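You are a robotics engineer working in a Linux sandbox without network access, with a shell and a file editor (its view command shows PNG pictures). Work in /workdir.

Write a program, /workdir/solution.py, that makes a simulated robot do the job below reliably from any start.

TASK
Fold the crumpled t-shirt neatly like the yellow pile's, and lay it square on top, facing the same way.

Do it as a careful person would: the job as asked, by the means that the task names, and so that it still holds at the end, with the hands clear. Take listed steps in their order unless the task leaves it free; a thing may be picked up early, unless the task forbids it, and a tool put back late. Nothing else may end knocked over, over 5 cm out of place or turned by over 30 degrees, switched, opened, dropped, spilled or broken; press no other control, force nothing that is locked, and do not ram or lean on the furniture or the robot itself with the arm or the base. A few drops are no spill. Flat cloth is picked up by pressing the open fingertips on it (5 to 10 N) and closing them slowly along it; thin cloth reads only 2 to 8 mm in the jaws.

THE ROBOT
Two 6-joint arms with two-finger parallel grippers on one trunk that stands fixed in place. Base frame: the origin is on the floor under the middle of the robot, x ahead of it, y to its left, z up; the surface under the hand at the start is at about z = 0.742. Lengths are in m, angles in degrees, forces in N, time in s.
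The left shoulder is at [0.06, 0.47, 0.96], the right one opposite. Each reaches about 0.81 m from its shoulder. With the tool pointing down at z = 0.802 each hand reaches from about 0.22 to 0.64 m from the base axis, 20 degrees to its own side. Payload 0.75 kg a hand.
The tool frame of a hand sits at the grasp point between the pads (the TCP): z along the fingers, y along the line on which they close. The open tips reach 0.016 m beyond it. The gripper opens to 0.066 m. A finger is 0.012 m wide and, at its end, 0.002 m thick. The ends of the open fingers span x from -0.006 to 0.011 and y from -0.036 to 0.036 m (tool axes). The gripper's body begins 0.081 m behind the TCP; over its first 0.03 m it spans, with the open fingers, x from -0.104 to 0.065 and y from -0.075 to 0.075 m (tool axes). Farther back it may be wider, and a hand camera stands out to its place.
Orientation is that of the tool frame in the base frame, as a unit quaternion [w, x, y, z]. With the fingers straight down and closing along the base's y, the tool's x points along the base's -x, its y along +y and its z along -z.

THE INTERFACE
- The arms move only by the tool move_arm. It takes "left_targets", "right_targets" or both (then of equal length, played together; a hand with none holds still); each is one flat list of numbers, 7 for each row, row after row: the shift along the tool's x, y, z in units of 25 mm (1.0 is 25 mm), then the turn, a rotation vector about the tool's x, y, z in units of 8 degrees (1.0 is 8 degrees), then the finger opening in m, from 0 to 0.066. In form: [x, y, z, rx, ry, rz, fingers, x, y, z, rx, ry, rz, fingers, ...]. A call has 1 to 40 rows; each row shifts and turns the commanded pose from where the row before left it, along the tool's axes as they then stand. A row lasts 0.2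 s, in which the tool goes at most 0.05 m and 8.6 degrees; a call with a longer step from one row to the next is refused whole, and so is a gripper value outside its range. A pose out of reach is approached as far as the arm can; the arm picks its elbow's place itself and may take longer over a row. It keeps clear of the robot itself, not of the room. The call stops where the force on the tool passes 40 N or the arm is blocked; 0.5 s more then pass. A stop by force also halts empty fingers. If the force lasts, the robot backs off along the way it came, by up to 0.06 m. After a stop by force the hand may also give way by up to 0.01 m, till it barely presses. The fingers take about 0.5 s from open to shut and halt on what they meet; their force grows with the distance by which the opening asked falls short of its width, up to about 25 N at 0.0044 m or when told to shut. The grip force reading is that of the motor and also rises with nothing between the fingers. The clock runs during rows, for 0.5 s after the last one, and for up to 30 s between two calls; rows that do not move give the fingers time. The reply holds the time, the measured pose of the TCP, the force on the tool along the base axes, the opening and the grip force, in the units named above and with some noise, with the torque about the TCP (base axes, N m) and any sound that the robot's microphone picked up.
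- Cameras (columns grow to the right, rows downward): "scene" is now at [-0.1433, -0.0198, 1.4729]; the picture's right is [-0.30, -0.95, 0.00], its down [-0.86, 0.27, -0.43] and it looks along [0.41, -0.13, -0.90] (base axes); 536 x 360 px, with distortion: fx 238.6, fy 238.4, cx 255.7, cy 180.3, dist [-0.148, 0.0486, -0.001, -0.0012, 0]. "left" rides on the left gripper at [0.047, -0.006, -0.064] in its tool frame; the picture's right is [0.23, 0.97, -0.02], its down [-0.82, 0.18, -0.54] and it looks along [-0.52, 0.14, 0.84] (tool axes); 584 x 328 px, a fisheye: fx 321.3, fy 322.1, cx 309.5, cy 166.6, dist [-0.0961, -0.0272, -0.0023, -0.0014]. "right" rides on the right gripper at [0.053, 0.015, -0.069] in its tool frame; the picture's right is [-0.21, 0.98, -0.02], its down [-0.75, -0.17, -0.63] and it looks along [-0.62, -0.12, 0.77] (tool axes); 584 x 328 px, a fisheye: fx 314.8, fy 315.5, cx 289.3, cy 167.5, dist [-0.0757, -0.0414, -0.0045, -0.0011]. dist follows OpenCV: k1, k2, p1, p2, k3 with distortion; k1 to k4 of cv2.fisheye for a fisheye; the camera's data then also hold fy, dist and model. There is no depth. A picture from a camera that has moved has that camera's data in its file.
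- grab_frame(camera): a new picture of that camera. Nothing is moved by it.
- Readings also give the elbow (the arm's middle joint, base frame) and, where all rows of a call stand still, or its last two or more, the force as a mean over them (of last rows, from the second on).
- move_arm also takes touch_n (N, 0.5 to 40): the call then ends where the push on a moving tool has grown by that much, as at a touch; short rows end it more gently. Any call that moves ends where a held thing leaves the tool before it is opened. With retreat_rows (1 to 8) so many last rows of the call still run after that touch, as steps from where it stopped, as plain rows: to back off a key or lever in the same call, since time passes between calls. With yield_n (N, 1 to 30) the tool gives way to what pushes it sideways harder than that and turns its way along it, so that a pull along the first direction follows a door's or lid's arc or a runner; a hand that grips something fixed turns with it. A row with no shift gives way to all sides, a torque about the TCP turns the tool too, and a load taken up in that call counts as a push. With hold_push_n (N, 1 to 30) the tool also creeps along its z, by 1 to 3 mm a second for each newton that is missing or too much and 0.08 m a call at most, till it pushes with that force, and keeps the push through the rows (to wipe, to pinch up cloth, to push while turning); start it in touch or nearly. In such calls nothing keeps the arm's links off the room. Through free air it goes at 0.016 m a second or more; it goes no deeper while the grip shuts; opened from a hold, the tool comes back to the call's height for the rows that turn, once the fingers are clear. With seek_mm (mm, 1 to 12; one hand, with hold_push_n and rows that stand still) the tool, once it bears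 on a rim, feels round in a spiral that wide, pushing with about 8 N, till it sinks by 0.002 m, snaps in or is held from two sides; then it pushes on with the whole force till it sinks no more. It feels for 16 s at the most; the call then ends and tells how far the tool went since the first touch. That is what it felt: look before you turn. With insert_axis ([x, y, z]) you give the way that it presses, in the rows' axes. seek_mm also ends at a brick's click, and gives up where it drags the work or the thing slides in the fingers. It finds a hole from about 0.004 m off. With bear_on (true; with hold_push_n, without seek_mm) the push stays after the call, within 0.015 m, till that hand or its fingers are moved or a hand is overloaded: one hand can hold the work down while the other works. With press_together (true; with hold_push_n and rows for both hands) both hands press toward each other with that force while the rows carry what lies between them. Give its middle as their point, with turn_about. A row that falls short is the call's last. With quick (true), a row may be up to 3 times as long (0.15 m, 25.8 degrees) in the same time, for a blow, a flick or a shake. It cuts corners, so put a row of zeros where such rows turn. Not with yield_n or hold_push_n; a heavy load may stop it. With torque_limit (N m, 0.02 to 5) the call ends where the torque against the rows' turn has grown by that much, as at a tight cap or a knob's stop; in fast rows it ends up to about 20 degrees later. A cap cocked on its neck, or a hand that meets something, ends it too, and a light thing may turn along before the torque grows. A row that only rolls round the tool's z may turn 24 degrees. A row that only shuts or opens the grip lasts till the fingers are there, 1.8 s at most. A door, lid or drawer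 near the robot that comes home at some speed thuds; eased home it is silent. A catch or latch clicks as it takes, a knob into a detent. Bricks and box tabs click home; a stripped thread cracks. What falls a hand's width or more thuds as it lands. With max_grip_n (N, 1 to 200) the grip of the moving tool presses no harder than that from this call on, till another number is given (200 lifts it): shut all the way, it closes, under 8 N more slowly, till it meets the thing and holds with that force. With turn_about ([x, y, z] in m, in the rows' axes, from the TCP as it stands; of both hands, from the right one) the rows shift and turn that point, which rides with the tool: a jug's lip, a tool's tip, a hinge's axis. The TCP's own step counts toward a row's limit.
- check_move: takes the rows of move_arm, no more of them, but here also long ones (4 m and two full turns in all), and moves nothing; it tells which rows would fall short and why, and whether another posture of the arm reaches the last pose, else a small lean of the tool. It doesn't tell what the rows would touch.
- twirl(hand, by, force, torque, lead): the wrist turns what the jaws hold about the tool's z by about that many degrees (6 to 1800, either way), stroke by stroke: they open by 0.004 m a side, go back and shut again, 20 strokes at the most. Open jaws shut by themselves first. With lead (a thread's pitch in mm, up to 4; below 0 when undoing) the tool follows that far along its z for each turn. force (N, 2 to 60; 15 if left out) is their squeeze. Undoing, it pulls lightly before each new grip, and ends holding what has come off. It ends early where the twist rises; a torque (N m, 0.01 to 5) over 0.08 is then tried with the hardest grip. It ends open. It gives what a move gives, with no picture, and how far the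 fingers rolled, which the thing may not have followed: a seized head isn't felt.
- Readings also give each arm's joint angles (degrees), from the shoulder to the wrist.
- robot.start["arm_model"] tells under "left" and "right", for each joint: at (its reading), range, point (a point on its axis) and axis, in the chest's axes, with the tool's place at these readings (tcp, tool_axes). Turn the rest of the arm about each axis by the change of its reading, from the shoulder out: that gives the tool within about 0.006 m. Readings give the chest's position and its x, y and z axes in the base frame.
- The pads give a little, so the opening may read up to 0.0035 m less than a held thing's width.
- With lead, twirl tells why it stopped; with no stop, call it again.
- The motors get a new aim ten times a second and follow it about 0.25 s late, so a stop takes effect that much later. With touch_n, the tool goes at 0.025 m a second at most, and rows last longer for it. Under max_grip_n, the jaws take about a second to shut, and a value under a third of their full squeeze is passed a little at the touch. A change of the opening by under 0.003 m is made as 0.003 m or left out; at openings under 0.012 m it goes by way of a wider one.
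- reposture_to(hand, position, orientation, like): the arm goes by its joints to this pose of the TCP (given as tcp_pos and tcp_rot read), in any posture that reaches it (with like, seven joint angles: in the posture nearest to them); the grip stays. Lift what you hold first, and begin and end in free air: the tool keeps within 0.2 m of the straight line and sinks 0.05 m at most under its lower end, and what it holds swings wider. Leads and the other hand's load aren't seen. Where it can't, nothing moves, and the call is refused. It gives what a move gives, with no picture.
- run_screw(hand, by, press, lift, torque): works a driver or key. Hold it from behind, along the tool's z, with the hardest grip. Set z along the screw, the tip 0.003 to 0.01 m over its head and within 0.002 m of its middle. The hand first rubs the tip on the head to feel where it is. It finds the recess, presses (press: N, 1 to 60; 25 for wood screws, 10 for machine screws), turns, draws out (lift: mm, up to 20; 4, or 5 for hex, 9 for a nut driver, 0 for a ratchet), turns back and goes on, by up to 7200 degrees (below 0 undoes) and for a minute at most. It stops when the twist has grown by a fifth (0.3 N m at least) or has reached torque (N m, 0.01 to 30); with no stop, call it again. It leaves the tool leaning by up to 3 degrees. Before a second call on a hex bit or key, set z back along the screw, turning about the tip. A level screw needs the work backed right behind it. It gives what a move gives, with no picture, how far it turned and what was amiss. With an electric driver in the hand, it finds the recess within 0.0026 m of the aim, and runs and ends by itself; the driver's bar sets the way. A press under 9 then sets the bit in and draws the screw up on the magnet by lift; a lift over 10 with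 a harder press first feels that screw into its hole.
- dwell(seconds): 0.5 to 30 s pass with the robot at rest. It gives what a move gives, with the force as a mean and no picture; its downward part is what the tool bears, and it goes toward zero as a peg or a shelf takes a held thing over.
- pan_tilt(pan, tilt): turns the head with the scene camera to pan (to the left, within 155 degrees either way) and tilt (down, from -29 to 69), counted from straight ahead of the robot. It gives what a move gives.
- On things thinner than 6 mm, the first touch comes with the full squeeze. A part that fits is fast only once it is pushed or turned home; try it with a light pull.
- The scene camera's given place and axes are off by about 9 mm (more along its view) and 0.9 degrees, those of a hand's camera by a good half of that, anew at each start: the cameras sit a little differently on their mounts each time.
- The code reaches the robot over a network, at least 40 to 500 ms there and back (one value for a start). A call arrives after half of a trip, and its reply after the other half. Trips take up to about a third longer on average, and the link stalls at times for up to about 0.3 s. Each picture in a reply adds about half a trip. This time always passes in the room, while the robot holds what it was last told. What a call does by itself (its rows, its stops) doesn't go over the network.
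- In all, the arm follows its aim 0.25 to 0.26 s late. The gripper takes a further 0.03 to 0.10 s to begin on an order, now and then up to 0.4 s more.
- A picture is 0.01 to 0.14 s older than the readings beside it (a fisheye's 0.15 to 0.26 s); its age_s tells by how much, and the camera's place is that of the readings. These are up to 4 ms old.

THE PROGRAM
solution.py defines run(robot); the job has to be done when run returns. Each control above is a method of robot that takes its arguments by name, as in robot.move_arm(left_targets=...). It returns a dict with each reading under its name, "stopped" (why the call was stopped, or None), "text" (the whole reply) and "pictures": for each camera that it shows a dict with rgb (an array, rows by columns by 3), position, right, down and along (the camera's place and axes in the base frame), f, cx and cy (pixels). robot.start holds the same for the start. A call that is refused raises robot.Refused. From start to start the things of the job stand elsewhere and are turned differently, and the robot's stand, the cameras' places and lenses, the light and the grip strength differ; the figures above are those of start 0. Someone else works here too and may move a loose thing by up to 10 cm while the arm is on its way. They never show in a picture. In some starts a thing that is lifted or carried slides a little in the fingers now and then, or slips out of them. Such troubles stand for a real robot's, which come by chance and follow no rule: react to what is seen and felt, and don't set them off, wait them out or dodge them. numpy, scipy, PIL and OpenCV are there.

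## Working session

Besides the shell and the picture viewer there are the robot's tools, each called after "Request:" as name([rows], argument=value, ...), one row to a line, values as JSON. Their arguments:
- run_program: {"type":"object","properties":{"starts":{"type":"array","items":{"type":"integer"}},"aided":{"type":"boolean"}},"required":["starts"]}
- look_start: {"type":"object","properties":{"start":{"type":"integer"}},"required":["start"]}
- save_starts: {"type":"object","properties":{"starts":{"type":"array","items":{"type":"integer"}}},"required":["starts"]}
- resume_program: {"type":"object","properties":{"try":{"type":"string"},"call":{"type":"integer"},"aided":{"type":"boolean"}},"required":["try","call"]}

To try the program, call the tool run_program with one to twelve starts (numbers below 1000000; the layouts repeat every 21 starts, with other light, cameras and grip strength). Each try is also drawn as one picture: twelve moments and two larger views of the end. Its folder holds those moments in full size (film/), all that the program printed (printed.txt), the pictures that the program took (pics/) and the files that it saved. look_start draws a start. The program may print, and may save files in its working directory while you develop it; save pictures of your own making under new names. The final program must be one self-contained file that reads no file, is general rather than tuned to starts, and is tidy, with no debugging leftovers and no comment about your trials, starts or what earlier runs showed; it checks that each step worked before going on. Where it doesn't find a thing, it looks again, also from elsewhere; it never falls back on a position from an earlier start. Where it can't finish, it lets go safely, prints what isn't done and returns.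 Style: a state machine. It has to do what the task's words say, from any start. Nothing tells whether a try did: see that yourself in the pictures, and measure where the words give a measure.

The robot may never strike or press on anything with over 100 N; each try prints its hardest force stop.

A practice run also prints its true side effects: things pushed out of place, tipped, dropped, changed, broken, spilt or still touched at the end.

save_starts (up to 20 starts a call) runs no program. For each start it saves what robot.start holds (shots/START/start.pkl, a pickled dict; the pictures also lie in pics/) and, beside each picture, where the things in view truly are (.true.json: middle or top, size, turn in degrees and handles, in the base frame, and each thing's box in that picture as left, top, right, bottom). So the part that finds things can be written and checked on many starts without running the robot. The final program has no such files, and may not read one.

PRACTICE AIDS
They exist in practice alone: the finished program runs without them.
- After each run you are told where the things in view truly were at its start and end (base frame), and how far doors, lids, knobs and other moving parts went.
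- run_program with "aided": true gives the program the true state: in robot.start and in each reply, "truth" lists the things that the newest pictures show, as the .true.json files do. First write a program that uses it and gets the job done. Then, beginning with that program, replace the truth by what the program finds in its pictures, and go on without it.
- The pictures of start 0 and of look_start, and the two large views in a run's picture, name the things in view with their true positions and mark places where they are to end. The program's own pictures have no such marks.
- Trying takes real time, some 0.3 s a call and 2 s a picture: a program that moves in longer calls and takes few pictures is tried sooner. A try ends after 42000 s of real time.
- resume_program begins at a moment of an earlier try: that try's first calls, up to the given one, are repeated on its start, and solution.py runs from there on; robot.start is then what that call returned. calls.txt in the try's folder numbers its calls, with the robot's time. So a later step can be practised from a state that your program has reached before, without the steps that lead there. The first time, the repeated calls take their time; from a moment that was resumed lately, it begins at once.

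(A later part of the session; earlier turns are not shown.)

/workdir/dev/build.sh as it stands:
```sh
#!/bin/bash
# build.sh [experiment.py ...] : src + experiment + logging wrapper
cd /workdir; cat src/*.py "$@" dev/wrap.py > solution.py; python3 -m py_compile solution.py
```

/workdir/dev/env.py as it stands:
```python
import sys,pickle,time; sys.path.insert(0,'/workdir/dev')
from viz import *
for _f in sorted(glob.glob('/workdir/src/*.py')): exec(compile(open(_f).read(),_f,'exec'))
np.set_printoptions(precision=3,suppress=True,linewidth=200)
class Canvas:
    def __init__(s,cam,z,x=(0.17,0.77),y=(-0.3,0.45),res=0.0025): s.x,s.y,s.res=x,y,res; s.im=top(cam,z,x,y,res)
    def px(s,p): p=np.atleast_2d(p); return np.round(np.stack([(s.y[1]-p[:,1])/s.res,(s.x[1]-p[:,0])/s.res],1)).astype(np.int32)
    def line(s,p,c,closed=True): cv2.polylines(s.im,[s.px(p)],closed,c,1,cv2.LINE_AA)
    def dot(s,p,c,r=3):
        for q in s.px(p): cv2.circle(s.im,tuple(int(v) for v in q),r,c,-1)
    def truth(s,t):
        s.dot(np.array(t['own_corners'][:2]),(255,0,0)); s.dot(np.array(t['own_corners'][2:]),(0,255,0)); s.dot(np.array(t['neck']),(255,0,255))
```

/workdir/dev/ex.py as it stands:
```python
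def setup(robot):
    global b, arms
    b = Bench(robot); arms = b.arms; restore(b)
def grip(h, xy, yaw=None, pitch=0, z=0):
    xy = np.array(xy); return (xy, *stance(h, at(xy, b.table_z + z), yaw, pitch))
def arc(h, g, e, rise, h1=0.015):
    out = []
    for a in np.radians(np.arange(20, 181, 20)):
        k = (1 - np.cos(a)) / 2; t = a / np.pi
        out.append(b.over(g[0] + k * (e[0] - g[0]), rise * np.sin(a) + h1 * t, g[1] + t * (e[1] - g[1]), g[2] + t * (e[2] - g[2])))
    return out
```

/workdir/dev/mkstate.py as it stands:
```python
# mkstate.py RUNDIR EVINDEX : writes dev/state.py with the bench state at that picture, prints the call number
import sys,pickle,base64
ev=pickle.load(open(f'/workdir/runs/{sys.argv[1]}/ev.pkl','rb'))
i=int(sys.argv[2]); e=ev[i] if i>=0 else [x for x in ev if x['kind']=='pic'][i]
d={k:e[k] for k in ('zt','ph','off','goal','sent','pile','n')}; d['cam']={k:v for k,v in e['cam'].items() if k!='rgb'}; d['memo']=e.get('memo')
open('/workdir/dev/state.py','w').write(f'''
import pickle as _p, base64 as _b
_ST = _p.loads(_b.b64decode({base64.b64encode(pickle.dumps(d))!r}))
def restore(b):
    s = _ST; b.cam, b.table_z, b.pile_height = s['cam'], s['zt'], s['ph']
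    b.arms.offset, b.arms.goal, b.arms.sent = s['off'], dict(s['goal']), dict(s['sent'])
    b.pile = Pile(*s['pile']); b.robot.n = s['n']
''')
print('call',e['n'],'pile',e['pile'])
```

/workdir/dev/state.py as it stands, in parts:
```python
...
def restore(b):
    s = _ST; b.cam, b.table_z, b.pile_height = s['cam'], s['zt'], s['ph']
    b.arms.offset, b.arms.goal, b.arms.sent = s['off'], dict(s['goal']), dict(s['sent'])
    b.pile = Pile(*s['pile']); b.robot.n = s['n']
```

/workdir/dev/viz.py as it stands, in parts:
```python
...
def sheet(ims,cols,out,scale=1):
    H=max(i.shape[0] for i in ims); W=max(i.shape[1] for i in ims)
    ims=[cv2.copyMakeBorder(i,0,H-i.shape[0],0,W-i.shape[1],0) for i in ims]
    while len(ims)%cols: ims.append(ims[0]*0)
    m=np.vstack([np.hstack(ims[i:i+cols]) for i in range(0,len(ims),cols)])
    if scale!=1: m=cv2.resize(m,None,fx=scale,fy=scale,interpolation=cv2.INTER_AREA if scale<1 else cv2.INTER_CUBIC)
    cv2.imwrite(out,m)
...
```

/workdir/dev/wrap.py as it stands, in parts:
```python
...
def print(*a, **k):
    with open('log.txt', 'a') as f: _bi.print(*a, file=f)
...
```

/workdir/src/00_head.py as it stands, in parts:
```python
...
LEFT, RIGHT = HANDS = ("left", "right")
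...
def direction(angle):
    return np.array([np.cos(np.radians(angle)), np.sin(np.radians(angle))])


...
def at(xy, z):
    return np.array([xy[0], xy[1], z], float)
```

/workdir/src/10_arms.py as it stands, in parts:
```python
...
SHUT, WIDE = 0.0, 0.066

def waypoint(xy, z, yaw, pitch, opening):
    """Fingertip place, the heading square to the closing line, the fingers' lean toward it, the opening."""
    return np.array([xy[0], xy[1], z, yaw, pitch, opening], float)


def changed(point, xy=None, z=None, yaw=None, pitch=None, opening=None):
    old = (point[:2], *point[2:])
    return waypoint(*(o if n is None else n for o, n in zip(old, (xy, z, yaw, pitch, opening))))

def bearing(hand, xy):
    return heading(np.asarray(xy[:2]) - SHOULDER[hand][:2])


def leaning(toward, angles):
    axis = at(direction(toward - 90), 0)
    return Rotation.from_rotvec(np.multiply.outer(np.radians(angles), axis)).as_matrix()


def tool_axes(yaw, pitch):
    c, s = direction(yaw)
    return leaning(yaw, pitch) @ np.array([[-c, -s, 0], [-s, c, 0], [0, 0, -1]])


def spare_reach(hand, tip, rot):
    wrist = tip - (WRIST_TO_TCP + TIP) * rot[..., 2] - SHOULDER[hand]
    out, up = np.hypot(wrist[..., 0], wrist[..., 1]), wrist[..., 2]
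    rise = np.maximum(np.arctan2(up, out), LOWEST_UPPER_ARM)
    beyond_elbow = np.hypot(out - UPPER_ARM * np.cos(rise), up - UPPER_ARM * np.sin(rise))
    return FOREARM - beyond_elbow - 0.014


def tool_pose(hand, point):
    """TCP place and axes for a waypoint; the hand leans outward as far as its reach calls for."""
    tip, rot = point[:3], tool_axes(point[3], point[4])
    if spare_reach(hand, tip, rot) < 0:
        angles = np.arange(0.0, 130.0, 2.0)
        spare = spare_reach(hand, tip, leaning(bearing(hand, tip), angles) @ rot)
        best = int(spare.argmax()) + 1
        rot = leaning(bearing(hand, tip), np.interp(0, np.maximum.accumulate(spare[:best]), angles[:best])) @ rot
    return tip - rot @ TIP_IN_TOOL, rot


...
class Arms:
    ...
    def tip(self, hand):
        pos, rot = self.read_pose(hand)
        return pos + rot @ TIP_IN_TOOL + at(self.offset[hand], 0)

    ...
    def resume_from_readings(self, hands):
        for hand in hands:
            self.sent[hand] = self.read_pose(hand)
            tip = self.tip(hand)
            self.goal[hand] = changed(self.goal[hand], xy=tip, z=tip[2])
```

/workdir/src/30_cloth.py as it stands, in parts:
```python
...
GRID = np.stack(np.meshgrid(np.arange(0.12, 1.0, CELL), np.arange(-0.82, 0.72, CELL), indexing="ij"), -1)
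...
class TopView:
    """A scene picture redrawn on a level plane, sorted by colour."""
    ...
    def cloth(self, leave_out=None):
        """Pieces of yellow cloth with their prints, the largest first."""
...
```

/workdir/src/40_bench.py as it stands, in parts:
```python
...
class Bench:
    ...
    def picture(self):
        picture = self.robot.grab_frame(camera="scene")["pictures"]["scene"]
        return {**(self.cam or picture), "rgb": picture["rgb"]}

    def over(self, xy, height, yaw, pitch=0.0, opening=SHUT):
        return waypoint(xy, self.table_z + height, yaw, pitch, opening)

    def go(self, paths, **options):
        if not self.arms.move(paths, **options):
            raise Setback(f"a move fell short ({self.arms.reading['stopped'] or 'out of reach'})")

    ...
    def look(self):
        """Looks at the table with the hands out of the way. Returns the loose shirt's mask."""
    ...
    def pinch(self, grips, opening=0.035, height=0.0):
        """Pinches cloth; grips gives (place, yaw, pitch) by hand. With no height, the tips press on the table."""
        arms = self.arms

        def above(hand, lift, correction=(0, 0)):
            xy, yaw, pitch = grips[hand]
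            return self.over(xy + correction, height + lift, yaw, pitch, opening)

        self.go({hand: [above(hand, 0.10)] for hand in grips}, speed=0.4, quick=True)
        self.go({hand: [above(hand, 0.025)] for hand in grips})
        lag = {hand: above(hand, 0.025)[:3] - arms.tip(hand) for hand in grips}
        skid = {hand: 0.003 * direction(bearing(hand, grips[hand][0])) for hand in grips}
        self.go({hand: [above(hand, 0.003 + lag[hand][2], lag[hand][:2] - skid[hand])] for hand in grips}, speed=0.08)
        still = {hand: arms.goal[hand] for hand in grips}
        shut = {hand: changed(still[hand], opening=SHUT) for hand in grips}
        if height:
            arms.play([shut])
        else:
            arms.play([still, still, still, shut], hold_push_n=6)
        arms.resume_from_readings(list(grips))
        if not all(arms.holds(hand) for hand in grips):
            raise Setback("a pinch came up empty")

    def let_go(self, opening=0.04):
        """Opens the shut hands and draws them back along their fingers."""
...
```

View /workdir/runs/010_start4/film.png

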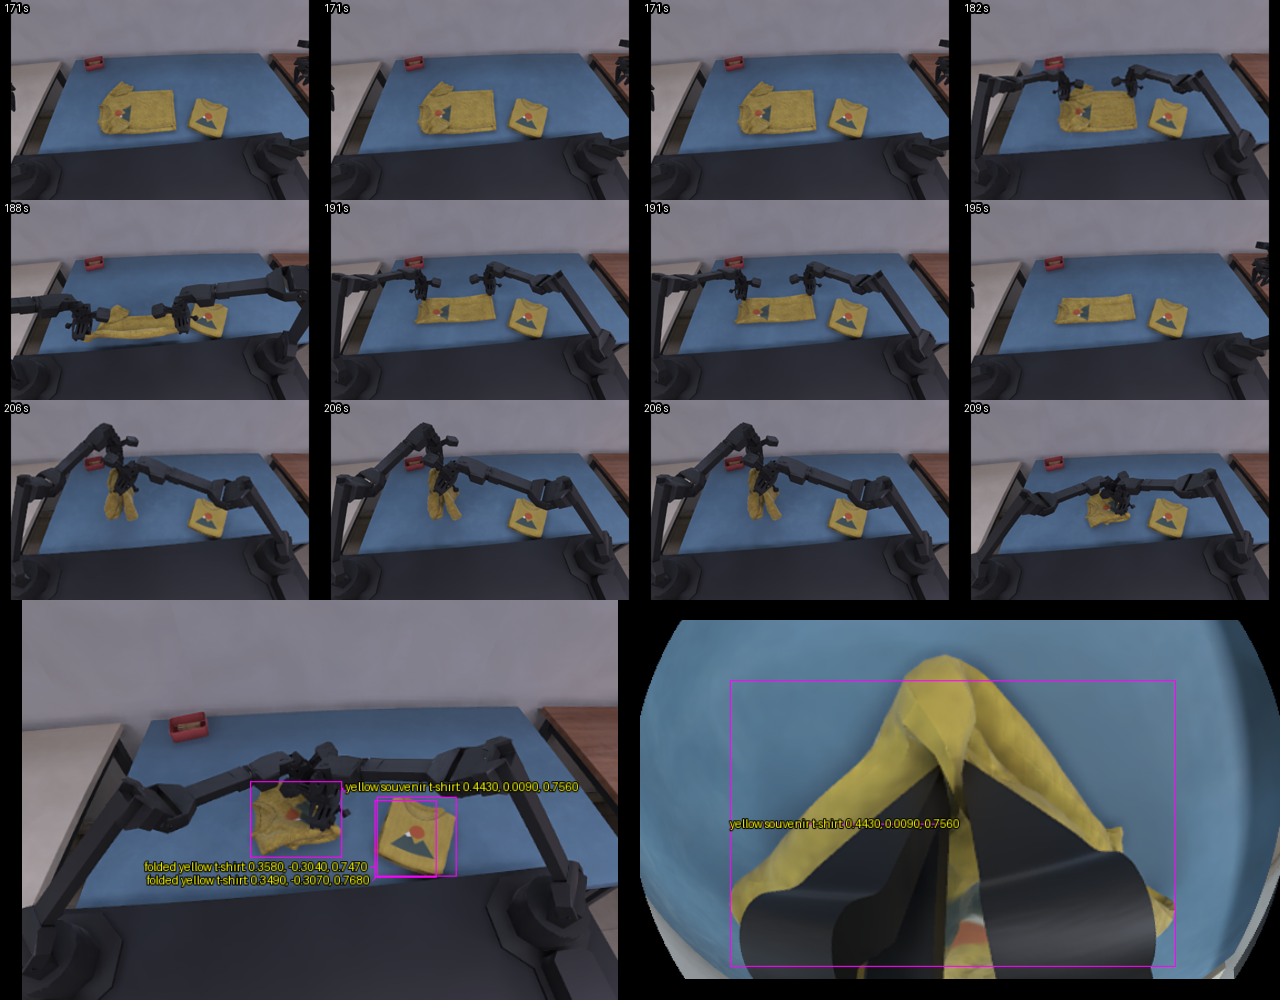

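```bash
cd /workdir && python3 -c "
import sys; sys.path.insert(0,'dev')
from viz import *
a=cv2.imread('runs/010_start4/film/11_209s.png'); b=cv2.imread('runs/010_start4/film/10_206s.png'); print(a.shape)
k=a.shape[1]/536
sheet([cv2.resize(i[int(110*k):int(240*k),int(150*k):int(330*k)],(720,520),interpolation=cv2.INTER_CUBIC) for i in (b,a)],2,'m1.png')"
```

```text
(400, 640, 3)
```

View /workdir/m1.png

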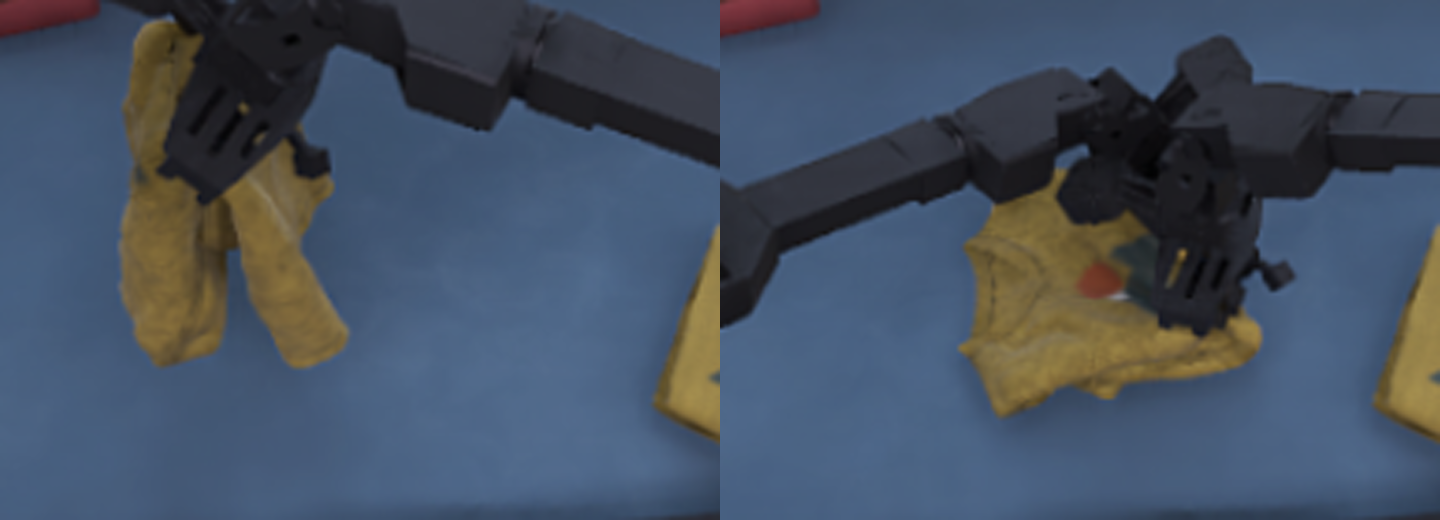

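```bash
cd /workdir
python3 - <<'EOF'
p='/workdir/src/10_arms.py'; s=open(p).read()
s=s.replace('''def waypoint(xy, z, yaw, pitch, opening):
    """Fingertip place, the heading square to the closing line, the fingers' lean toward it, the opening."""
    return np.array([xy[0], xy[1], z, yaw, pitch, opening], float)


def changed(point, xy=None, z=None, yaw=None, pitch=None, opening=None):
    old = (point[:2], *point[2:])
    return waypoint(*(o if n is None else n for o, n in zip(old, (xy, z, yaw, pitch, opening))))''','''def waypoint(xy, z, yaw, pitch, opening, roll=0.0):
    """A place of the fingertips. Yaw heads square to the closing line; the fingers lean that way by pitch, to its left by roll."""
    return np.array([xy[0], xy[1], z, yaw, pitch, opening, roll], float)


def changed(point, xy=None, z=None, yaw=None, pitch=None, opening=None, roll=None):
    old = (point[:2], *point[2:])
    return waypoint(*(o if n is None else n for o, n in zip(old, (xy, z, yaw, pitch, opening, roll))))''')
s=s.replace("tip, rot = point[:3], tool_axes(point[3], point[4])","tip, rot = point[:3], leaning(point[3] + 90, point[6]) @ tool_axes(point[3], point[4])")
open(p,'w').write(s)
p='/workdir/src/40_bench.py'; s=open(p).read()
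s=s.replace('''        arms.resume_from_readings(list(grips))
''','''        arms.resume_from_readings(list(grips))
        if min(arms.reading[hand + "_grasp_force"] for hand in grips) < 15:
            arms.reading = self.robot.dwell(seconds=0.5)
''')
open(p,'w').write(s)
EOF
cat >> dev/ex.py <<'EOF'
def swing(h, end, rise):
    g = arms.goal[h]; out = []
    for t in np.arange(1, 10) / 9:
        w = g + t * (end - g); k = (1 - np.cos(np.pi * t)) / 2
        out.append(changed(w, xy=g[:2] + k * (end[:2] - g[:2]), z=w[2] + rise * np.sin(np.pi * t)))
    return out
EOF
cat > dev/e6.py <<'EOF'
def run(robot):
    setup(robot)
    g = {LEFT: grip(LEFT, (0.533, 0.25), -90), RIGHT: grip(RIGHT, (0.523, -0.123), 90)}
    b.pinch(g)
    length = np.linalg.norm(g[LEFT][0] - g[RIGHT][0]) + 0.012; y0 = -0.07; hang = 0.33
    def both(*pts): return {LEFT: [b.over((x, y0 + length), h, -90) for x, h in pts], RIGHT: [b.over((x, y0), h, 90) for x, h in pts]}
    b.go(both((0.50, 0.12), (0.5, hang + 0.04), (0.64, hang + 0.02)), smooth=True)
    b.go(both((0.63, hang - 0.02), (0.50, hang * 0.62), (0.36, 0.07), (0.26, 0.014)), smooth=True)
    b.let_go()
    mask = b.look(); pts = GRID[mask]
    x0 = pts[np.abs(pts[:, 1] - 0.1) < 0.1][:, 0].min() + 0.002; xc = x0 + 0.188
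    yh = pts[pts[:, 0] > x0 + 0.2][:, 1].min(); xe = pts[pts[:, 1] < yh + 0.03][:, 0].max()
    xs = xe + 0.03; ys = pts[np.abs(pts[:, 0] - xs) < 0.003][:, 1].max() - 0.017
    print('GEO', x0, xe, yh, ys)
    b.pinch({LEFT: grip(LEFT, (xs, ys), -90), RIGHT: grip(RIGHT, (xe - 0.011, yh + 0.017), 90)})
    b.go({LEFT: swing(LEFT, changed(b.over((2 * xc - xs + 0.012, ys + 0.006), 0.028, -90), roll=30), 0.07),
          RIGHT: swing(RIGHT, changed(b.over((2 * xc - xe + 0.026, yh + 0.012), 0.02, 90), roll=-40), 0.03)}, smooth=True, speed=0.15)
    b.let_go(0.025)
    mask = b.look(); pts = GRID[mask]
    yh = pts[:, 1].min() + 0.003; xs = pts[pts[:, 1] < yh + 0.03][:, 0]; x0, x1 = xs.min() + 0.018, xs.max() - 0.022
    b.pinch({LEFT: grip(LEFT, (x1, yh + 0.011), -90, 35), RIGHT: grip(RIGHT, (x0, yh + 0.011), 90, 30)})
    def both(*pts): return {LEFT: [b.over((x1 + 0.003, y), h, -90, 35 + 9 * k) for y, h, k in pts], RIGHT: [b.over((x0 - 0.003, y), h, 90, 30 - 10 * k) for y, h, k in pts]}
    b.go(both((yh + 0.015, 0.08, 0), (yh + 0.05, 0.16, 0), (yh + 0.09, 0.18, 0.3)), smooth=True, speed=0.15)
    v = TopView(b.picture(), b.table_z + 0.005); yc = max(GRID[m][:, 1].max() for m in v.cloth())
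    print('COLLAR', yc, pts[:, 1].max())
    b.go(both((yc - 0.10, 0.13, 0.7), (yc - 0.05, 0.07, 1), (yc - 0.035, 0.03, 1)), smooth=True, speed=0.15)
    b.picture()
    b.let_go(0.025)
    b.look()
EOF
dev/build.sh dev/state.py dev/ex.py dev/e6.py
```

```text
(no output)
```

Request:
resume_program(try="007_start4", call=83, aided=true)

```text
start 4: the program ran to its end; ended at 171 s after 0 calls; force stops 0; side effects: none; picture: runs/011_start4/film.png
truly, at the start (base frame, m): yellow souvenir t-shirt middle [0.408, -0.011, 0.765], its own corners (two of the hem, then the upper outer ends) [[0.357, 0.03, 0.739], [0.35, -0.061, 0.739], [0.367, -0.098, 0.738], [0.4, 0.082, 0.738]], the middle of its top edge [0.493, -0.068, 0.739], 20% lying open; folded yellow t-shirt middle [0.351, -0.306, 0.768], turned -118.0 degrees; folded yellow t-shirt middle [0.359, -0.303, 0.747], turned -121.0 degrees
truly, at the end (base frame, m): yellow souvenir t-shirt middle [0.437, 0.091, 0.742], its own corners (two of the hem, then the upper outer ends) [[0.312, -0.115, 0.754], [0.571, -0.142, 0.75], [0.667, 0.185, 0.745], [0.397, 0.193, 0.75]], the middle of its top edge [0.436, 0.285, 0.739], 84% lying open; folded yellow t-shirt middle [0.349, -0.307, 0.768], turned -119.0 degrees
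CRASH
```

```bash
cd /workdir; python3 dev/all.py 011_start4; grep -A2 -E "hold_push|Error|Setback" runs/011_start4/log.txt | cut -c1-160;  grep -E "GEO|COLLAR|reach" runs/011_start4/log.txt | cut -c1-300
```

```text
ValueError: setting an array element with a sequence. The requested array has an inhomogeneous shape after 1 dimensions. The detected shape was (2,) + inhomogen
Traceback (most recent call last):
  File "/workdir/dev/all.py", line 24, in <module>
    sheet(ims,min(len(ims),int(os.environ.get('COLS',3))),'m1.png')
    ~~~~~^^^^^^^^^^^^^^^^^^^^^^^^^^^^^^^^^^^^^^^^^^^^^^^^^^^^^^^^^^
  File "/workdir/dev/viz.py", line 25, in sheet
    H=max(i.shape[0] for i in ims); W=max(i.shape[1] for i in ims)
ValueError: max() iterable argument is empty
```

View /workdir/m1.png

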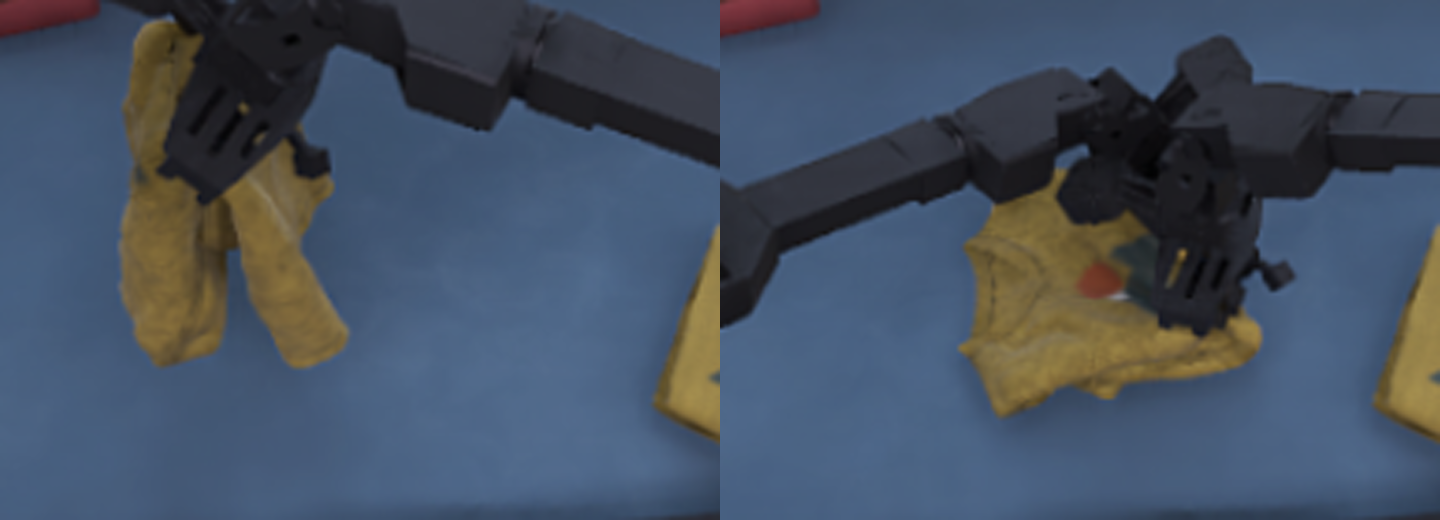

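```bash
cd /workdir && sed -i "s/dict(s\['goal'\]), dict/{{h: np.r_[g, 0][:7] for h, g in s['goal'].items()}}, dict/" dev/mkstate.py && python3 dev/mkstate.py 007_start4 17 && dev/build.sh dev/state.py dev/ex.py dev/e6.py; rm m1.png
```

```text
call 83 pile (array([ 0.34874759, -0.30262699]), -28.58360192882917, np.float64(0.9720288967465156), np.float64(0.7753773399773399))
```

Request:
resume_program(try="007_start4", call=83, aided=true)

```text
start 4: the program ran to its end; ended at 226 s after 26 calls; force stops 0; side effects: gr tee is still touched; picture: runs/012_start4/film.png
truly, at the start (base frame, m): yellow souvenir t-shirt middle [0.408, -0.011, 0.765], its own corners (two of the hem, then the upper outer ends) [[0.357, 0.03, 0.739], [0.35, -0.061, 0.739], [0.367, -0.098, 0.738], [0.4, 0.082, 0.738]], the middle of its top edge [0.493, -0.068, 0.739], 20% lying open; folded yellow t-shirt middle [0.351, -0.306, 0.768], turned -118.0 degrees; folded yellow t-shirt middle [0.359, -0.303, 0.747], turned -121.0 degrees
truly, at the end (base frame, m): yellow souvenir t-shirt middle [0.35, 0.233, 0.757], its own corners (two of the hem, then the upper outer ends) [[0.396, 0.285, 0.805], [0.297, 0.273, 0.799], [0.399, 0.241, 0.743], [0.378, 0.235, 0.76]], the middle of its top edge [0.351, 0.331, 0.739], 25% lying open
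CRASH
```

```bash
cd /workdir; python3 dev/all.py 012_start4; grep -A2 -E "hold_push|Error|Setback" runs/012_start4/log.txt | cut -c1-160;  grep -E "GEO|COLLAR|reach" runs/012_start4/log.txt | cut -c1-300
```

```text
012_start4 1 {'own_corners': [[0.506, -0.067, 0.747], [0.295, -0.083, 0.754], [0.388, 0.257, 0.75], [0.505, 0.243, 0.738]], 'neck': [0.339, 0.346, 0.739], 'top_z': 0.759}
012_start4 3 {'own_corners': [[0.387, -0.07, 0.772], [0.302, -0.082, 0.755], [0.399, 0.251, 0.744], [0.383, 0.233, 0.763]], 'neck': [0.351, 0.342, 0.739], 'top_z': 0.772}
  #87 t=181.6 w=53 rows=4 {'hold_push_n': 6} 
       l goal [  0.528   0.246   0.744 -90.      0.   ] err [ 4.  2. -5.] F [-1.6, 1.8, 7.7] w 0.0032 29.9
       r goal [ 0.516 -0.121  0.747 90.     0.   ] err [ 4. -7. -8.] F [2.5, 0.1, 6.8] w 0.0051 6.8
--
  #97 t=201.1 w=137 rows=4 {'hold_push_n': 6} 
       l goal [  0.54    0.271   0.74  -90.      0.   ] err [-3. -3.  0.] F [-1.8, 0.6, 5.9] w 0.0019 29.9
       r goal [ 0.494 -0.058  0.737 85.    10.   ] err [-0.  3.  3.] F [-2.5, -2.6, 6.7] w 0.0024 30.1
--
  #105 t=219.0 w=224 rows=4 {'hold_push_n': 6} 
       l goal [  0.404  -0.077   0.752 -90.     34.   ] err [ 1.  5. -6.] F [-2.3, 3.1, 8.0] w 0.0062 4.0
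       r goal [ 0.285 -0.068  0.748 90.    30.   ] err [-5.  3. -6.] F [-1.2, -0.7, 8.0] w 0.0026 29.8
--
    raise Setback(f"a move fell short ({self.arms.reading['stopped'] or 'out of reach'})")
<run_path>.Setback: a move fell short (out of reach)

GEO 0.2570000000000001 0.5100000000000003 -0.07250000000001589 0.2679999999999765
COLLAR 0.3374999999999754 0.3499999999999751
  #109 t=226.3 w=273 rows=15  ['right hand out of reach, approached as far as the arm can: row 14 (row 14: joint 2 at its end (1 is at the shoulder); short by 0.028 m and 2.0 degrees)']
    raise Setback(f"a move fell short ({self.arms.reading['stopped'] or 'out of reach'})")
<run_path>.Setback: a move fell short (out of reach)
```

View /workdir/m1.png

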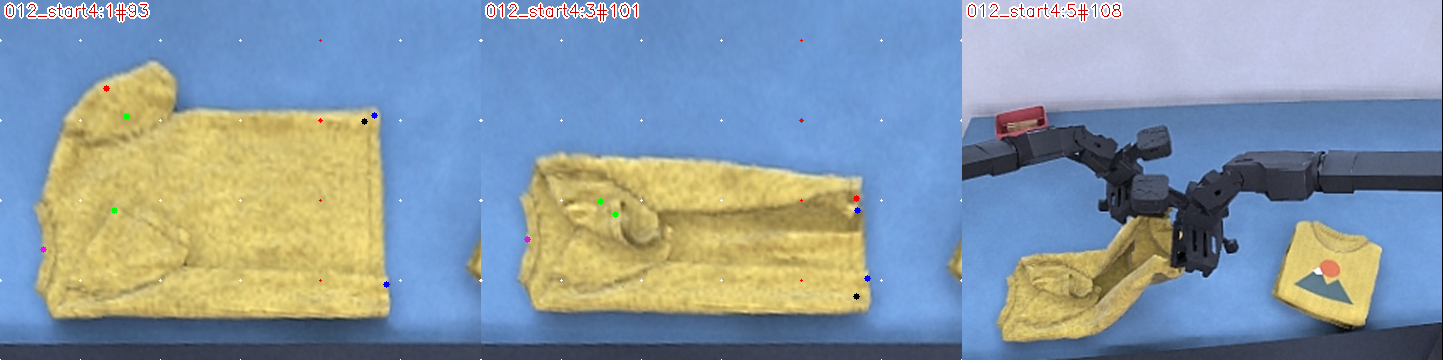

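```bash
cd /workdir && cat > dev/end.py <<'EOF'
import sys; sys.path.insert(0,'/workdir/dev')
from viz import *
ims=[]
for r in sys.argv[1:]:
    a=cv2.imread(sorted(glob.glob(f'runs/{r}/film/*.png'))[-1]); f=cv2.imread(f'runs/{r}/film.png')
    ims+=[cv2.resize(a[110:290,130:490],(800,400),interpolation=cv2.INTER_CUBIC),f[600:,640:]]
sheet(ims,2,'m1.png')
EOF
python3 dev/end.py 012_start4; tail -30 runs/012_start4/log.txt | grep -A2 -E "#10[79]" | cut -c1-150
```

```text
  #107 t=222.2 w=247 rows=7  
       l goal [  0.406   0.01    0.918 -90.     37.7  ] err [ -2.  -0. -20.] F [1.9, -1.3, -1.0] w 0.0032 29.7
       r goal [ 0.278  0.01   0.918 90.    27.   ] err [ 2. -6. -8.] F [-0.9, -1.7, -0.6] w 0.0026 30.1
--
  #109 t=226.3 w=273 rows=15  ['right hand out of reach, approached as far as the arm can: row 14 (row 14: joint 2 at its end (1 is at the shoulder); 
       l goal [  0.406   0.302   0.768 -90.     44.   ] err [ -3. -13.  22.] F [0.9, -0.4, 1.2] w 0.0032 29.7
       r goal [ 0.278  0.302  0.768 90.    20.   ] err [  8. -30.  33.] F [-0.4, -1.7, 1.6] w 0.0024 29.3
```

View /workdir/m1.png

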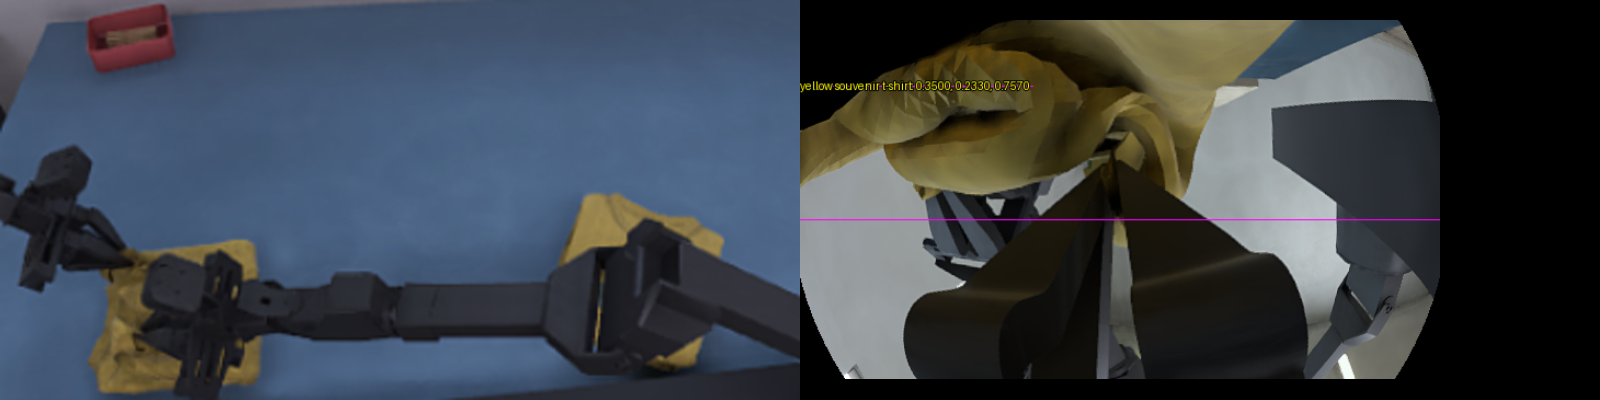

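```bash
cd /workdir && python3 dev/mkstate.py 012_start4 -1; tail -2 runs/012_start4/calls.txt
cat >> dev/ex.py <<'EOF'
def clamp(h, edge, inward, depth=0.03, roll=50):
    d = direction(inward); z = 0.033 * np.sin(np.radians(roll))
    def w(along, up, o=WIDE): return changed(b.over(np.array(edge) + along * d, z + up, inward - 90, 0, o), roll=roll)
    b.go({h: [w(-0.01, 0.1)]}, speed=0.4, quick=True)
    b.go({h: [w(-0.005, 0.02)]})
    lag = w(-0.005, 0.02)[:3] - arms.tip(h); print('LAG', lag)
    b.go({h: [w(-0.005, lag[2] + 0.001), w(depth, lag[2] + 0.001)]}, speed=0.06)
    b.picture()
    b.go({h: [w(depth, lag[2] + 0.001, SHUT)]})
def tow(h, pts, speed=0.12):
    b.go({h: [changed(b.over((x, y), z, f - 90), roll=r) for x, y, z, f, r in pts]}, smooth=True, speed=speed); b.picture()
EOF
cat > dev/e6.py <<'EOF'
def run(robot):
    setup(robot)
    arms.goal[LEFT][4] = 44; arms.goal[RIGHT][4] = 20; arms.resume_from_readings(HANDS)
    for h in HANDS: arms.goal[h][5] = 0.03
    arms.reading = robot.move_arm(left_targets=[0,0,0,0,0,0,0.03, 0,0,-1.5,0,0,0,0.03], right_targets=[0,0,0,0,0,0,0.03, 1,0,-1.2,0,0,0,0.03])
    arms.resume_from_readings(HANDS)
    mask = b.look(); pts = GRID[mask]
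    y0 = pts[:, 1].min(); xs = pts[pts[:, 1] < y0 + 0.04][:, 0]; xm = (xs.min() + xs.max()) / 2 - 0.008
    y0 = pts[np.abs(pts[:, 0] - xm) < 0.01][:, 1].min(); print('GEO', xm, y0)
    clamp(RIGHT, (xm, y0), 90)
    tow(RIGHT, [(xm + 0.01, y0, 0.035, 92, 50), (0.45, 0.0, 0.035, 115, 50), (0.55, -0.08, 0.035, 125, 45)])
    tow(RIGHT, [(0.62, -0.17, 0.035, 120, 45), (0.65, -0.28, 0.035, 105, 45), (0.65, -0.38, 0.04, 90, 45)])
    tow(RIGHT, [(0.60, -0.44, 0.06, 70, 45), (0.53, -0.44, 0.09, 45, 45)])
    tow(RIGHT, [(0.46, -0.39, 0.09, 15, 40), (0.39, -0.335, 0.085, -5, 35)])
    tow(RIGHT, [(0.278, -0.264, 0.065, -28, 25)])
    b.let_go(0.05)
    b.look()
EOF
dev/build.sh dev/state.py dev/ex.py dev/e6.py
```

```text
call 108 pile (array([ 0.34867782, -0.3025932 ]), -28.6001002381309, np.float64(0.9708960737223714), np.float64(0.7753773399773399))
108 222.4 s grab_frame
109 226.3 s move_arm
```

Request:
resume_program(try="012_start4", call=109, aided=true)

```text
start 4: the program ran to its end; ended at 230 s after 2 calls; force stops 0; side effects: none; picture: runs/013_start4/film.png
truly, at the start (base frame, m): yellow souvenir t-shirt middle [0.408, -0.011, 0.765], its own corners (two of the hem, then the upper outer ends) [[0.357, 0.03, 0.739], [0.35, -0.061, 0.739], [0.367, -0.098, 0.738], [0.4, 0.082, 0.738]], the middle of its top edge [0.493, -0.068, 0.739], 20% lying open; folded yellow t-shirt middle [0.351, -0.306, 0.768], turned -118.0 degrees; folded yellow t-shirt middle [0.359, -0.303, 0.747], turned -121.0 degrees
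truly, at the end (base frame, m): yellow souvenir t-shirt middle [0.349, 0.237, 0.752], its own corners (two of the hem, then the upper outer ends) [[0.379, 0.385, 0.74], [0.292, 0.364, 0.748], [0.399, 0.241, 0.742], [0.378, 0.232, 0.76]], the middle of its top edge [0.351, 0.33, 0.739], 27% lying open
CRASH
```

```bash
cd /workdir; X="(0.17,0.62)" Y="(-0.5,0.4)" RES=0.0015 C="(140,70,460,270)" python3 dev/all.py 013_start4; grep -E "GEO|LAG|reach|stopped|Error|Setback| r goal" runs/013_start4/log.txt | cut -c1-200
```

```text
       r goal [ 0.286  0.273  0.802 90.    20.   ] err [ -6. -36. -26.] F [0.7, 3.1, -1.2] w 0.0304 0.1
  #110 t=229.6 w=18 rows=13 {'quick': True} ["right hand out of reach, approached as far as the arm can: row 1 (row 1: the arm can't take that pose from this posture; short by 0.025 m and 10.0 degrees
       r goal [ 0.27 -0.6   1.06  0.    0.  ] err [   4.  819. -286.] F [-0.2, 0.7, -1.4] w 0.0304 0.0
    raise Setback(f"a move fell short ({self.arms.reading['stopped'] or 'out of reach'})")
<run_path>.Setback: a move fell short (out of reach)Traceback (most recent call last):
  File "/workdir/dev/all.py", line 9, in <module>
    ev=pickle.load(open(f'runs/{a}/ev.pkl','rb')); cv=None
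                   ~~~~^^^^^^^^^^^^^^^^^^^^^^^^^
FileNotFoundError: [Errno 2] No such file or directory: 'runs/013_start4/ev.pkl'
```

View /workdir/m1.png

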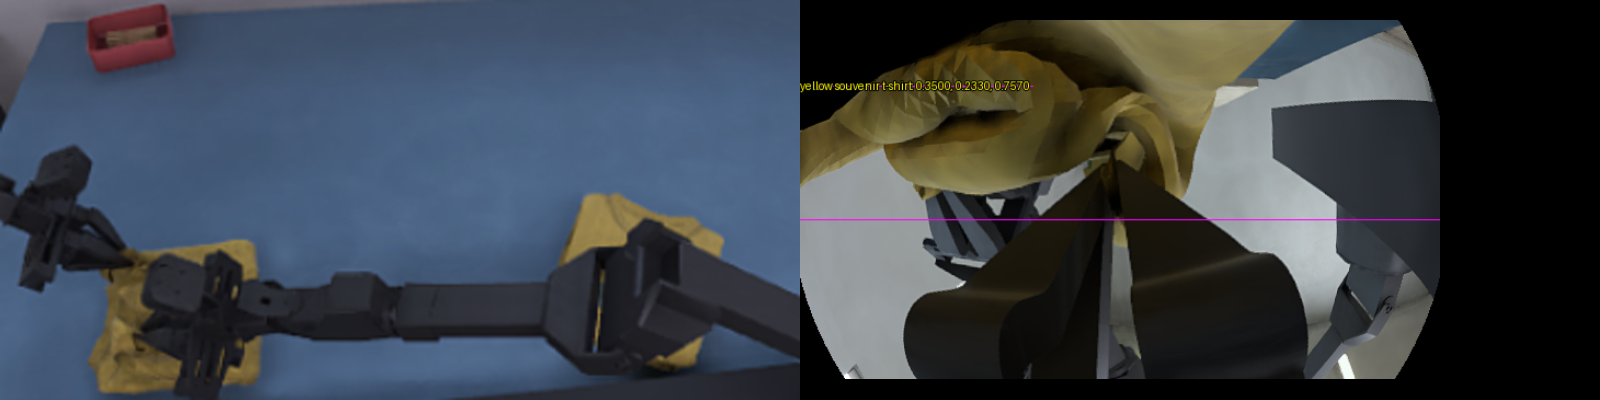

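```bash
cd /workdir && python3 dev/mkstate.py 012_start4 3; rm m1.png
python3 - <<'EOF'
p='/workdir/src/10_arms.py'; s=open(p).read()
s=s.replace('''        angles = np.arange(0.0, 130.0, 2.0)
        spare = spare_reach(hand, tip, leaning(bearing(hand, tip), angles) @ rot)
        best = int(spare.argmax()) + 1
        rot = leaning(bearing(hand, tip), np.interp(0, np.maximum.accumulate(spare[:best]), angles[:best])) @ rot
''','''        out, angles = bearing(hand, tip), np.arange(0.0, 130.0, 2.0)
        spare = spare_reach(hand, tip, leaning(out, angles) @ rot)
        best = int(spare.argmax()) + 1
        rot = leaning(out, np.interp(0, np.maximum.accumulate(spare[:best]), angles[:best])) @ rot
        tip = tip + at(1.3 * min(spare.max(), 0) * direction(out), 0)
''')
open(p,'w').write(s)
EOF
cat > dev/e6.py <<'EOF'
def run(robot):
    setup(robot)
    yh = -0.082; x0, x1 = 0.275, 0.408
    b.pinch({LEFT: grip(LEFT, (x1, yh + 0.022), -90, 35), RIGHT: grip(RIGHT, (x0, yh + 0.011), 90, 30)})
    def both(*pts): return {LEFT: [b.over((x1 + 0.012, y), h, -90, 35 + 9 * k) for y, h, k in pts], RIGHT: [b.over((x0 - 0.003, y), h, 90, 30 - 10 * k) for y, h, k in pts]}
    b.go(both((yh, 0.06, 0), (yh - 0.05, 0.17, 0)), smooth=True, speed=0.15)
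    v = TopView(b.picture(), b.table_z + 0.005); yc = max(GRID[m][:, 1].max() for m in v.cloth())
    print('COLLAR', yc)
    b.go(both((yc - 0.22, 0.18, 0.3), (yc - 0.12, 0.13, 0.7), (yc - 0.065, 0.07, 1), (yc - 0.05, 0.03, 1)), smooth=True, speed=0.15)
    b.picture()
    b.let_go(0.025)
    mask = b.look(); pts = GRID[mask]
    y0 = pts[:, 1].min(); xs = pts[pts[:, 1] < y0 + 0.04][:, 0]; xm = (xs.min() + xs.max()) / 2 - 0.008
    y0 = pts[np.abs(pts[:, 0] - xm) < 0.01][:, 1].min(); print('GEO', xm, y0)
    clamp(RIGHT, (xm, y0), 90)
    tow(RIGHT, [(xm + 0.015, y0 + 0.005, 0.035, 95, 50), (0.45, -0.02, 0.035, 115, 50), (0.55, -0.08, 0.035, 125, 45)])
    tow(RIGHT, [(0.62, -0.17, 0.035, 120, 45), (0.65, -0.28, 0.035, 105, 45), (0.65, -0.38, 0.04, 90, 45)])
    tow(RIGHT, [(0.60, -0.44, 0.06, 70, 45), (0.53, -0.44, 0.09, 45, 45)])
    tow(RIGHT, [(0.46, -0.39, 0.09, 15, 40), (0.39, -0.335, 0.085, -5, 35)])
    tow(RIGHT, [(0.278, -0.264, 0.065, -28, 25)])
    b.let_go(0.05)
    b.look()
EOF
dev/build.sh dev/state.py dev/ex.py dev/e6.py
```

```text
call 101 pile (array([ 0.34854379, -0.30257652]), -28.8044396973372, np.float64(0.9715792070361093), np.float64(0.7753773399773399))
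```

Request:
resume_program(try="012_start4", call=101, aided=true)

```text
start 4: the program ran to its end; ended at 254 s after 24 calls; force stops 0; side effects: gr tee is still touched; picture: runs/014_start4/film.png
truly, at the start (base frame, m): yellow souvenir t-shirt middle [0.408, -0.011, 0.765], its own corners (two of the hem, then the upper outer ends) [[0.357, 0.03, 0.739], [0.35, -0.061, 0.739], [0.367, -0.098, 0.738], [0.4, 0.082, 0.738]], the middle of its top edge [0.493, -0.068, 0.739], 20% lying open; folded yellow t-shirt middle [0.351, -0.306, 0.768], turned -118.0 degrees; folded yellow t-shirt middle [0.359, -0.303, 0.747], turned -121.0 degrees
truly, at the end (base frame, m): yellow souvenir t-shirt middle [0.498, -0.386, 0.772], its own corners (two of the hem, then the upper outer ends) [[0.634, -0.432, 0.739], [0.58, -0.288, 0.752], [0.498, -0.424, 0.748], [0.49, -0.406, 0.779]], the middle of its top edge [0.593, -0.374, 0.739], 22% lying open; folded yellow t-shirt middle [0.349, -0.307, 0.768], turned -119.0 degrees; folded yellow t-shirt middle [0.358, -0.304, 0.747], turned -121.0 degrees
CRASH
```

```bash
cd /workdir; X="(0.17,0.62)" Y="(-0.5,0.35)" RES=0.0015 C="(140,70,460,270)" python3 dev/all.py 014_start4; grep -E "COLLAR|GEO|LAG|reach|stopped|Error|Setback| r goal" runs/014_start4/log.txt | cut -c1-200
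```

```text
014_start4 3 {'own_corners': [[0.405, 0.226, 0.795], [0.301, 0.202, 0.762], [0.397, 0.129, 0.743], [0.376, 0.111, 0.76]], 'neck': [0.355, 0.221, 0.739], 'top_z': 0.803}
       r goal [ 0.275 -0.071  0.838 90.    30.   ] err [ -7. -10. -12.] F [-0.6, -1.1, -0.7] w 0.0354 0.1
       r goal [ 0.275 -0.071  0.763 90.    30.   ] err [-3. -3. -7.] F [-0.6, -0.2, 1.3] w 0.0354 0.0
       r goal [ 0.277 -0.071  0.748 90.    30.   ] err [-6. -3. -7.] F [-0.1, -1.8, 2.9] w 0.0354 0.0
       r goal [ 0.277 -0.071  0.748 90.    30.   ] err [-3.  2. -7.] F [-0.7, -2.3, 6.8] w 0.0034 9.3
       r goal [ 0.272 -0.132  0.908 90.    30.   ] err [ -2.   2. -11.] F [0.9, 1.7, -1.1] w 0.003 8.6
COLLAR 0.2324999999999776
       r goal [ 0.272  0.182  0.768 90.    20.   ] err [ 6. -1. -6.] F [-0.2, 1.1, 1.4] w 0.003 8.3
       r goal [ 0.269  0.152  0.819 90.    20.   ] err [ -4.  -3. -31.] F [0.7, 1.0, -1.4] w 0.0251 0.2
       r goal [ 0.27 -0.6   1.06  0.    0.  ] err [-0.  1. -3.] F [-0.6, -0.4, -0.6] w 0.0251 0.1
GEO 0.34325000000000017 0.03499999999998182
       r goal [0.343 0.025 0.863 0.    0.   ] err [-3. -6. -9.] F [-1.1, -1.5, 0.5] w 0.0658 0.1
       r goal [0.343 0.03  0.783 0.    0.   ] err [-1. -6. -6.] F [-1.4, -1.9, 0.9] w 0.0658 0.1
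LAG [0.001 0.006 0.006]
       r goal [0.343 0.065 0.77  0.    0.   ] err [ 11. -10.  -5.] F [-2.5, -10.4, 9.6] w 0.0656 0.1
       r goal [0.343 0.065 0.77  0.    0.   ] err [-1. -2. -8.] F [-0.4, -1.1, 1.0] w 0.0046 30.2
       r goal [ 0.55  -0.08   0.773 35.     0.   ] err [-5.  3. -9.] F [1.2, 0.4, 0.1] w 0.0043 29.7
       r goal [ 0.65  -0.38   0.778  0.     0.   ] err [ -3.   6. -11.] F [-2.3, 0.1, 0.4] w 0.0043 29.5
       r goal [  0.53   -0.44    0.828 -45.      0.   ] err [ -1.   2. -11.] F [1.7, -1.0, -1.2] w 0.0043 29.7
  #125 t=254.4 w=274 rows=8  ['right hand out of reach, approached as far as the arm can: row 5 (row 5: joint 4 at its end (1 is at the shoulder); short by 0.007 m and 2.0 degrees)']
       r goal [  0.39   -0.335   0.823 -95.      0.   ] err [ 58. -51.  -3.] F [2.0, -0.2, -2.0] w 0.0043 30.9
    raise Setback(f"a move fell short ({self.arms.reading['stopped'] or 'out of reach'})")
<run_path>.Setback: a move fell short (out of reach)
```

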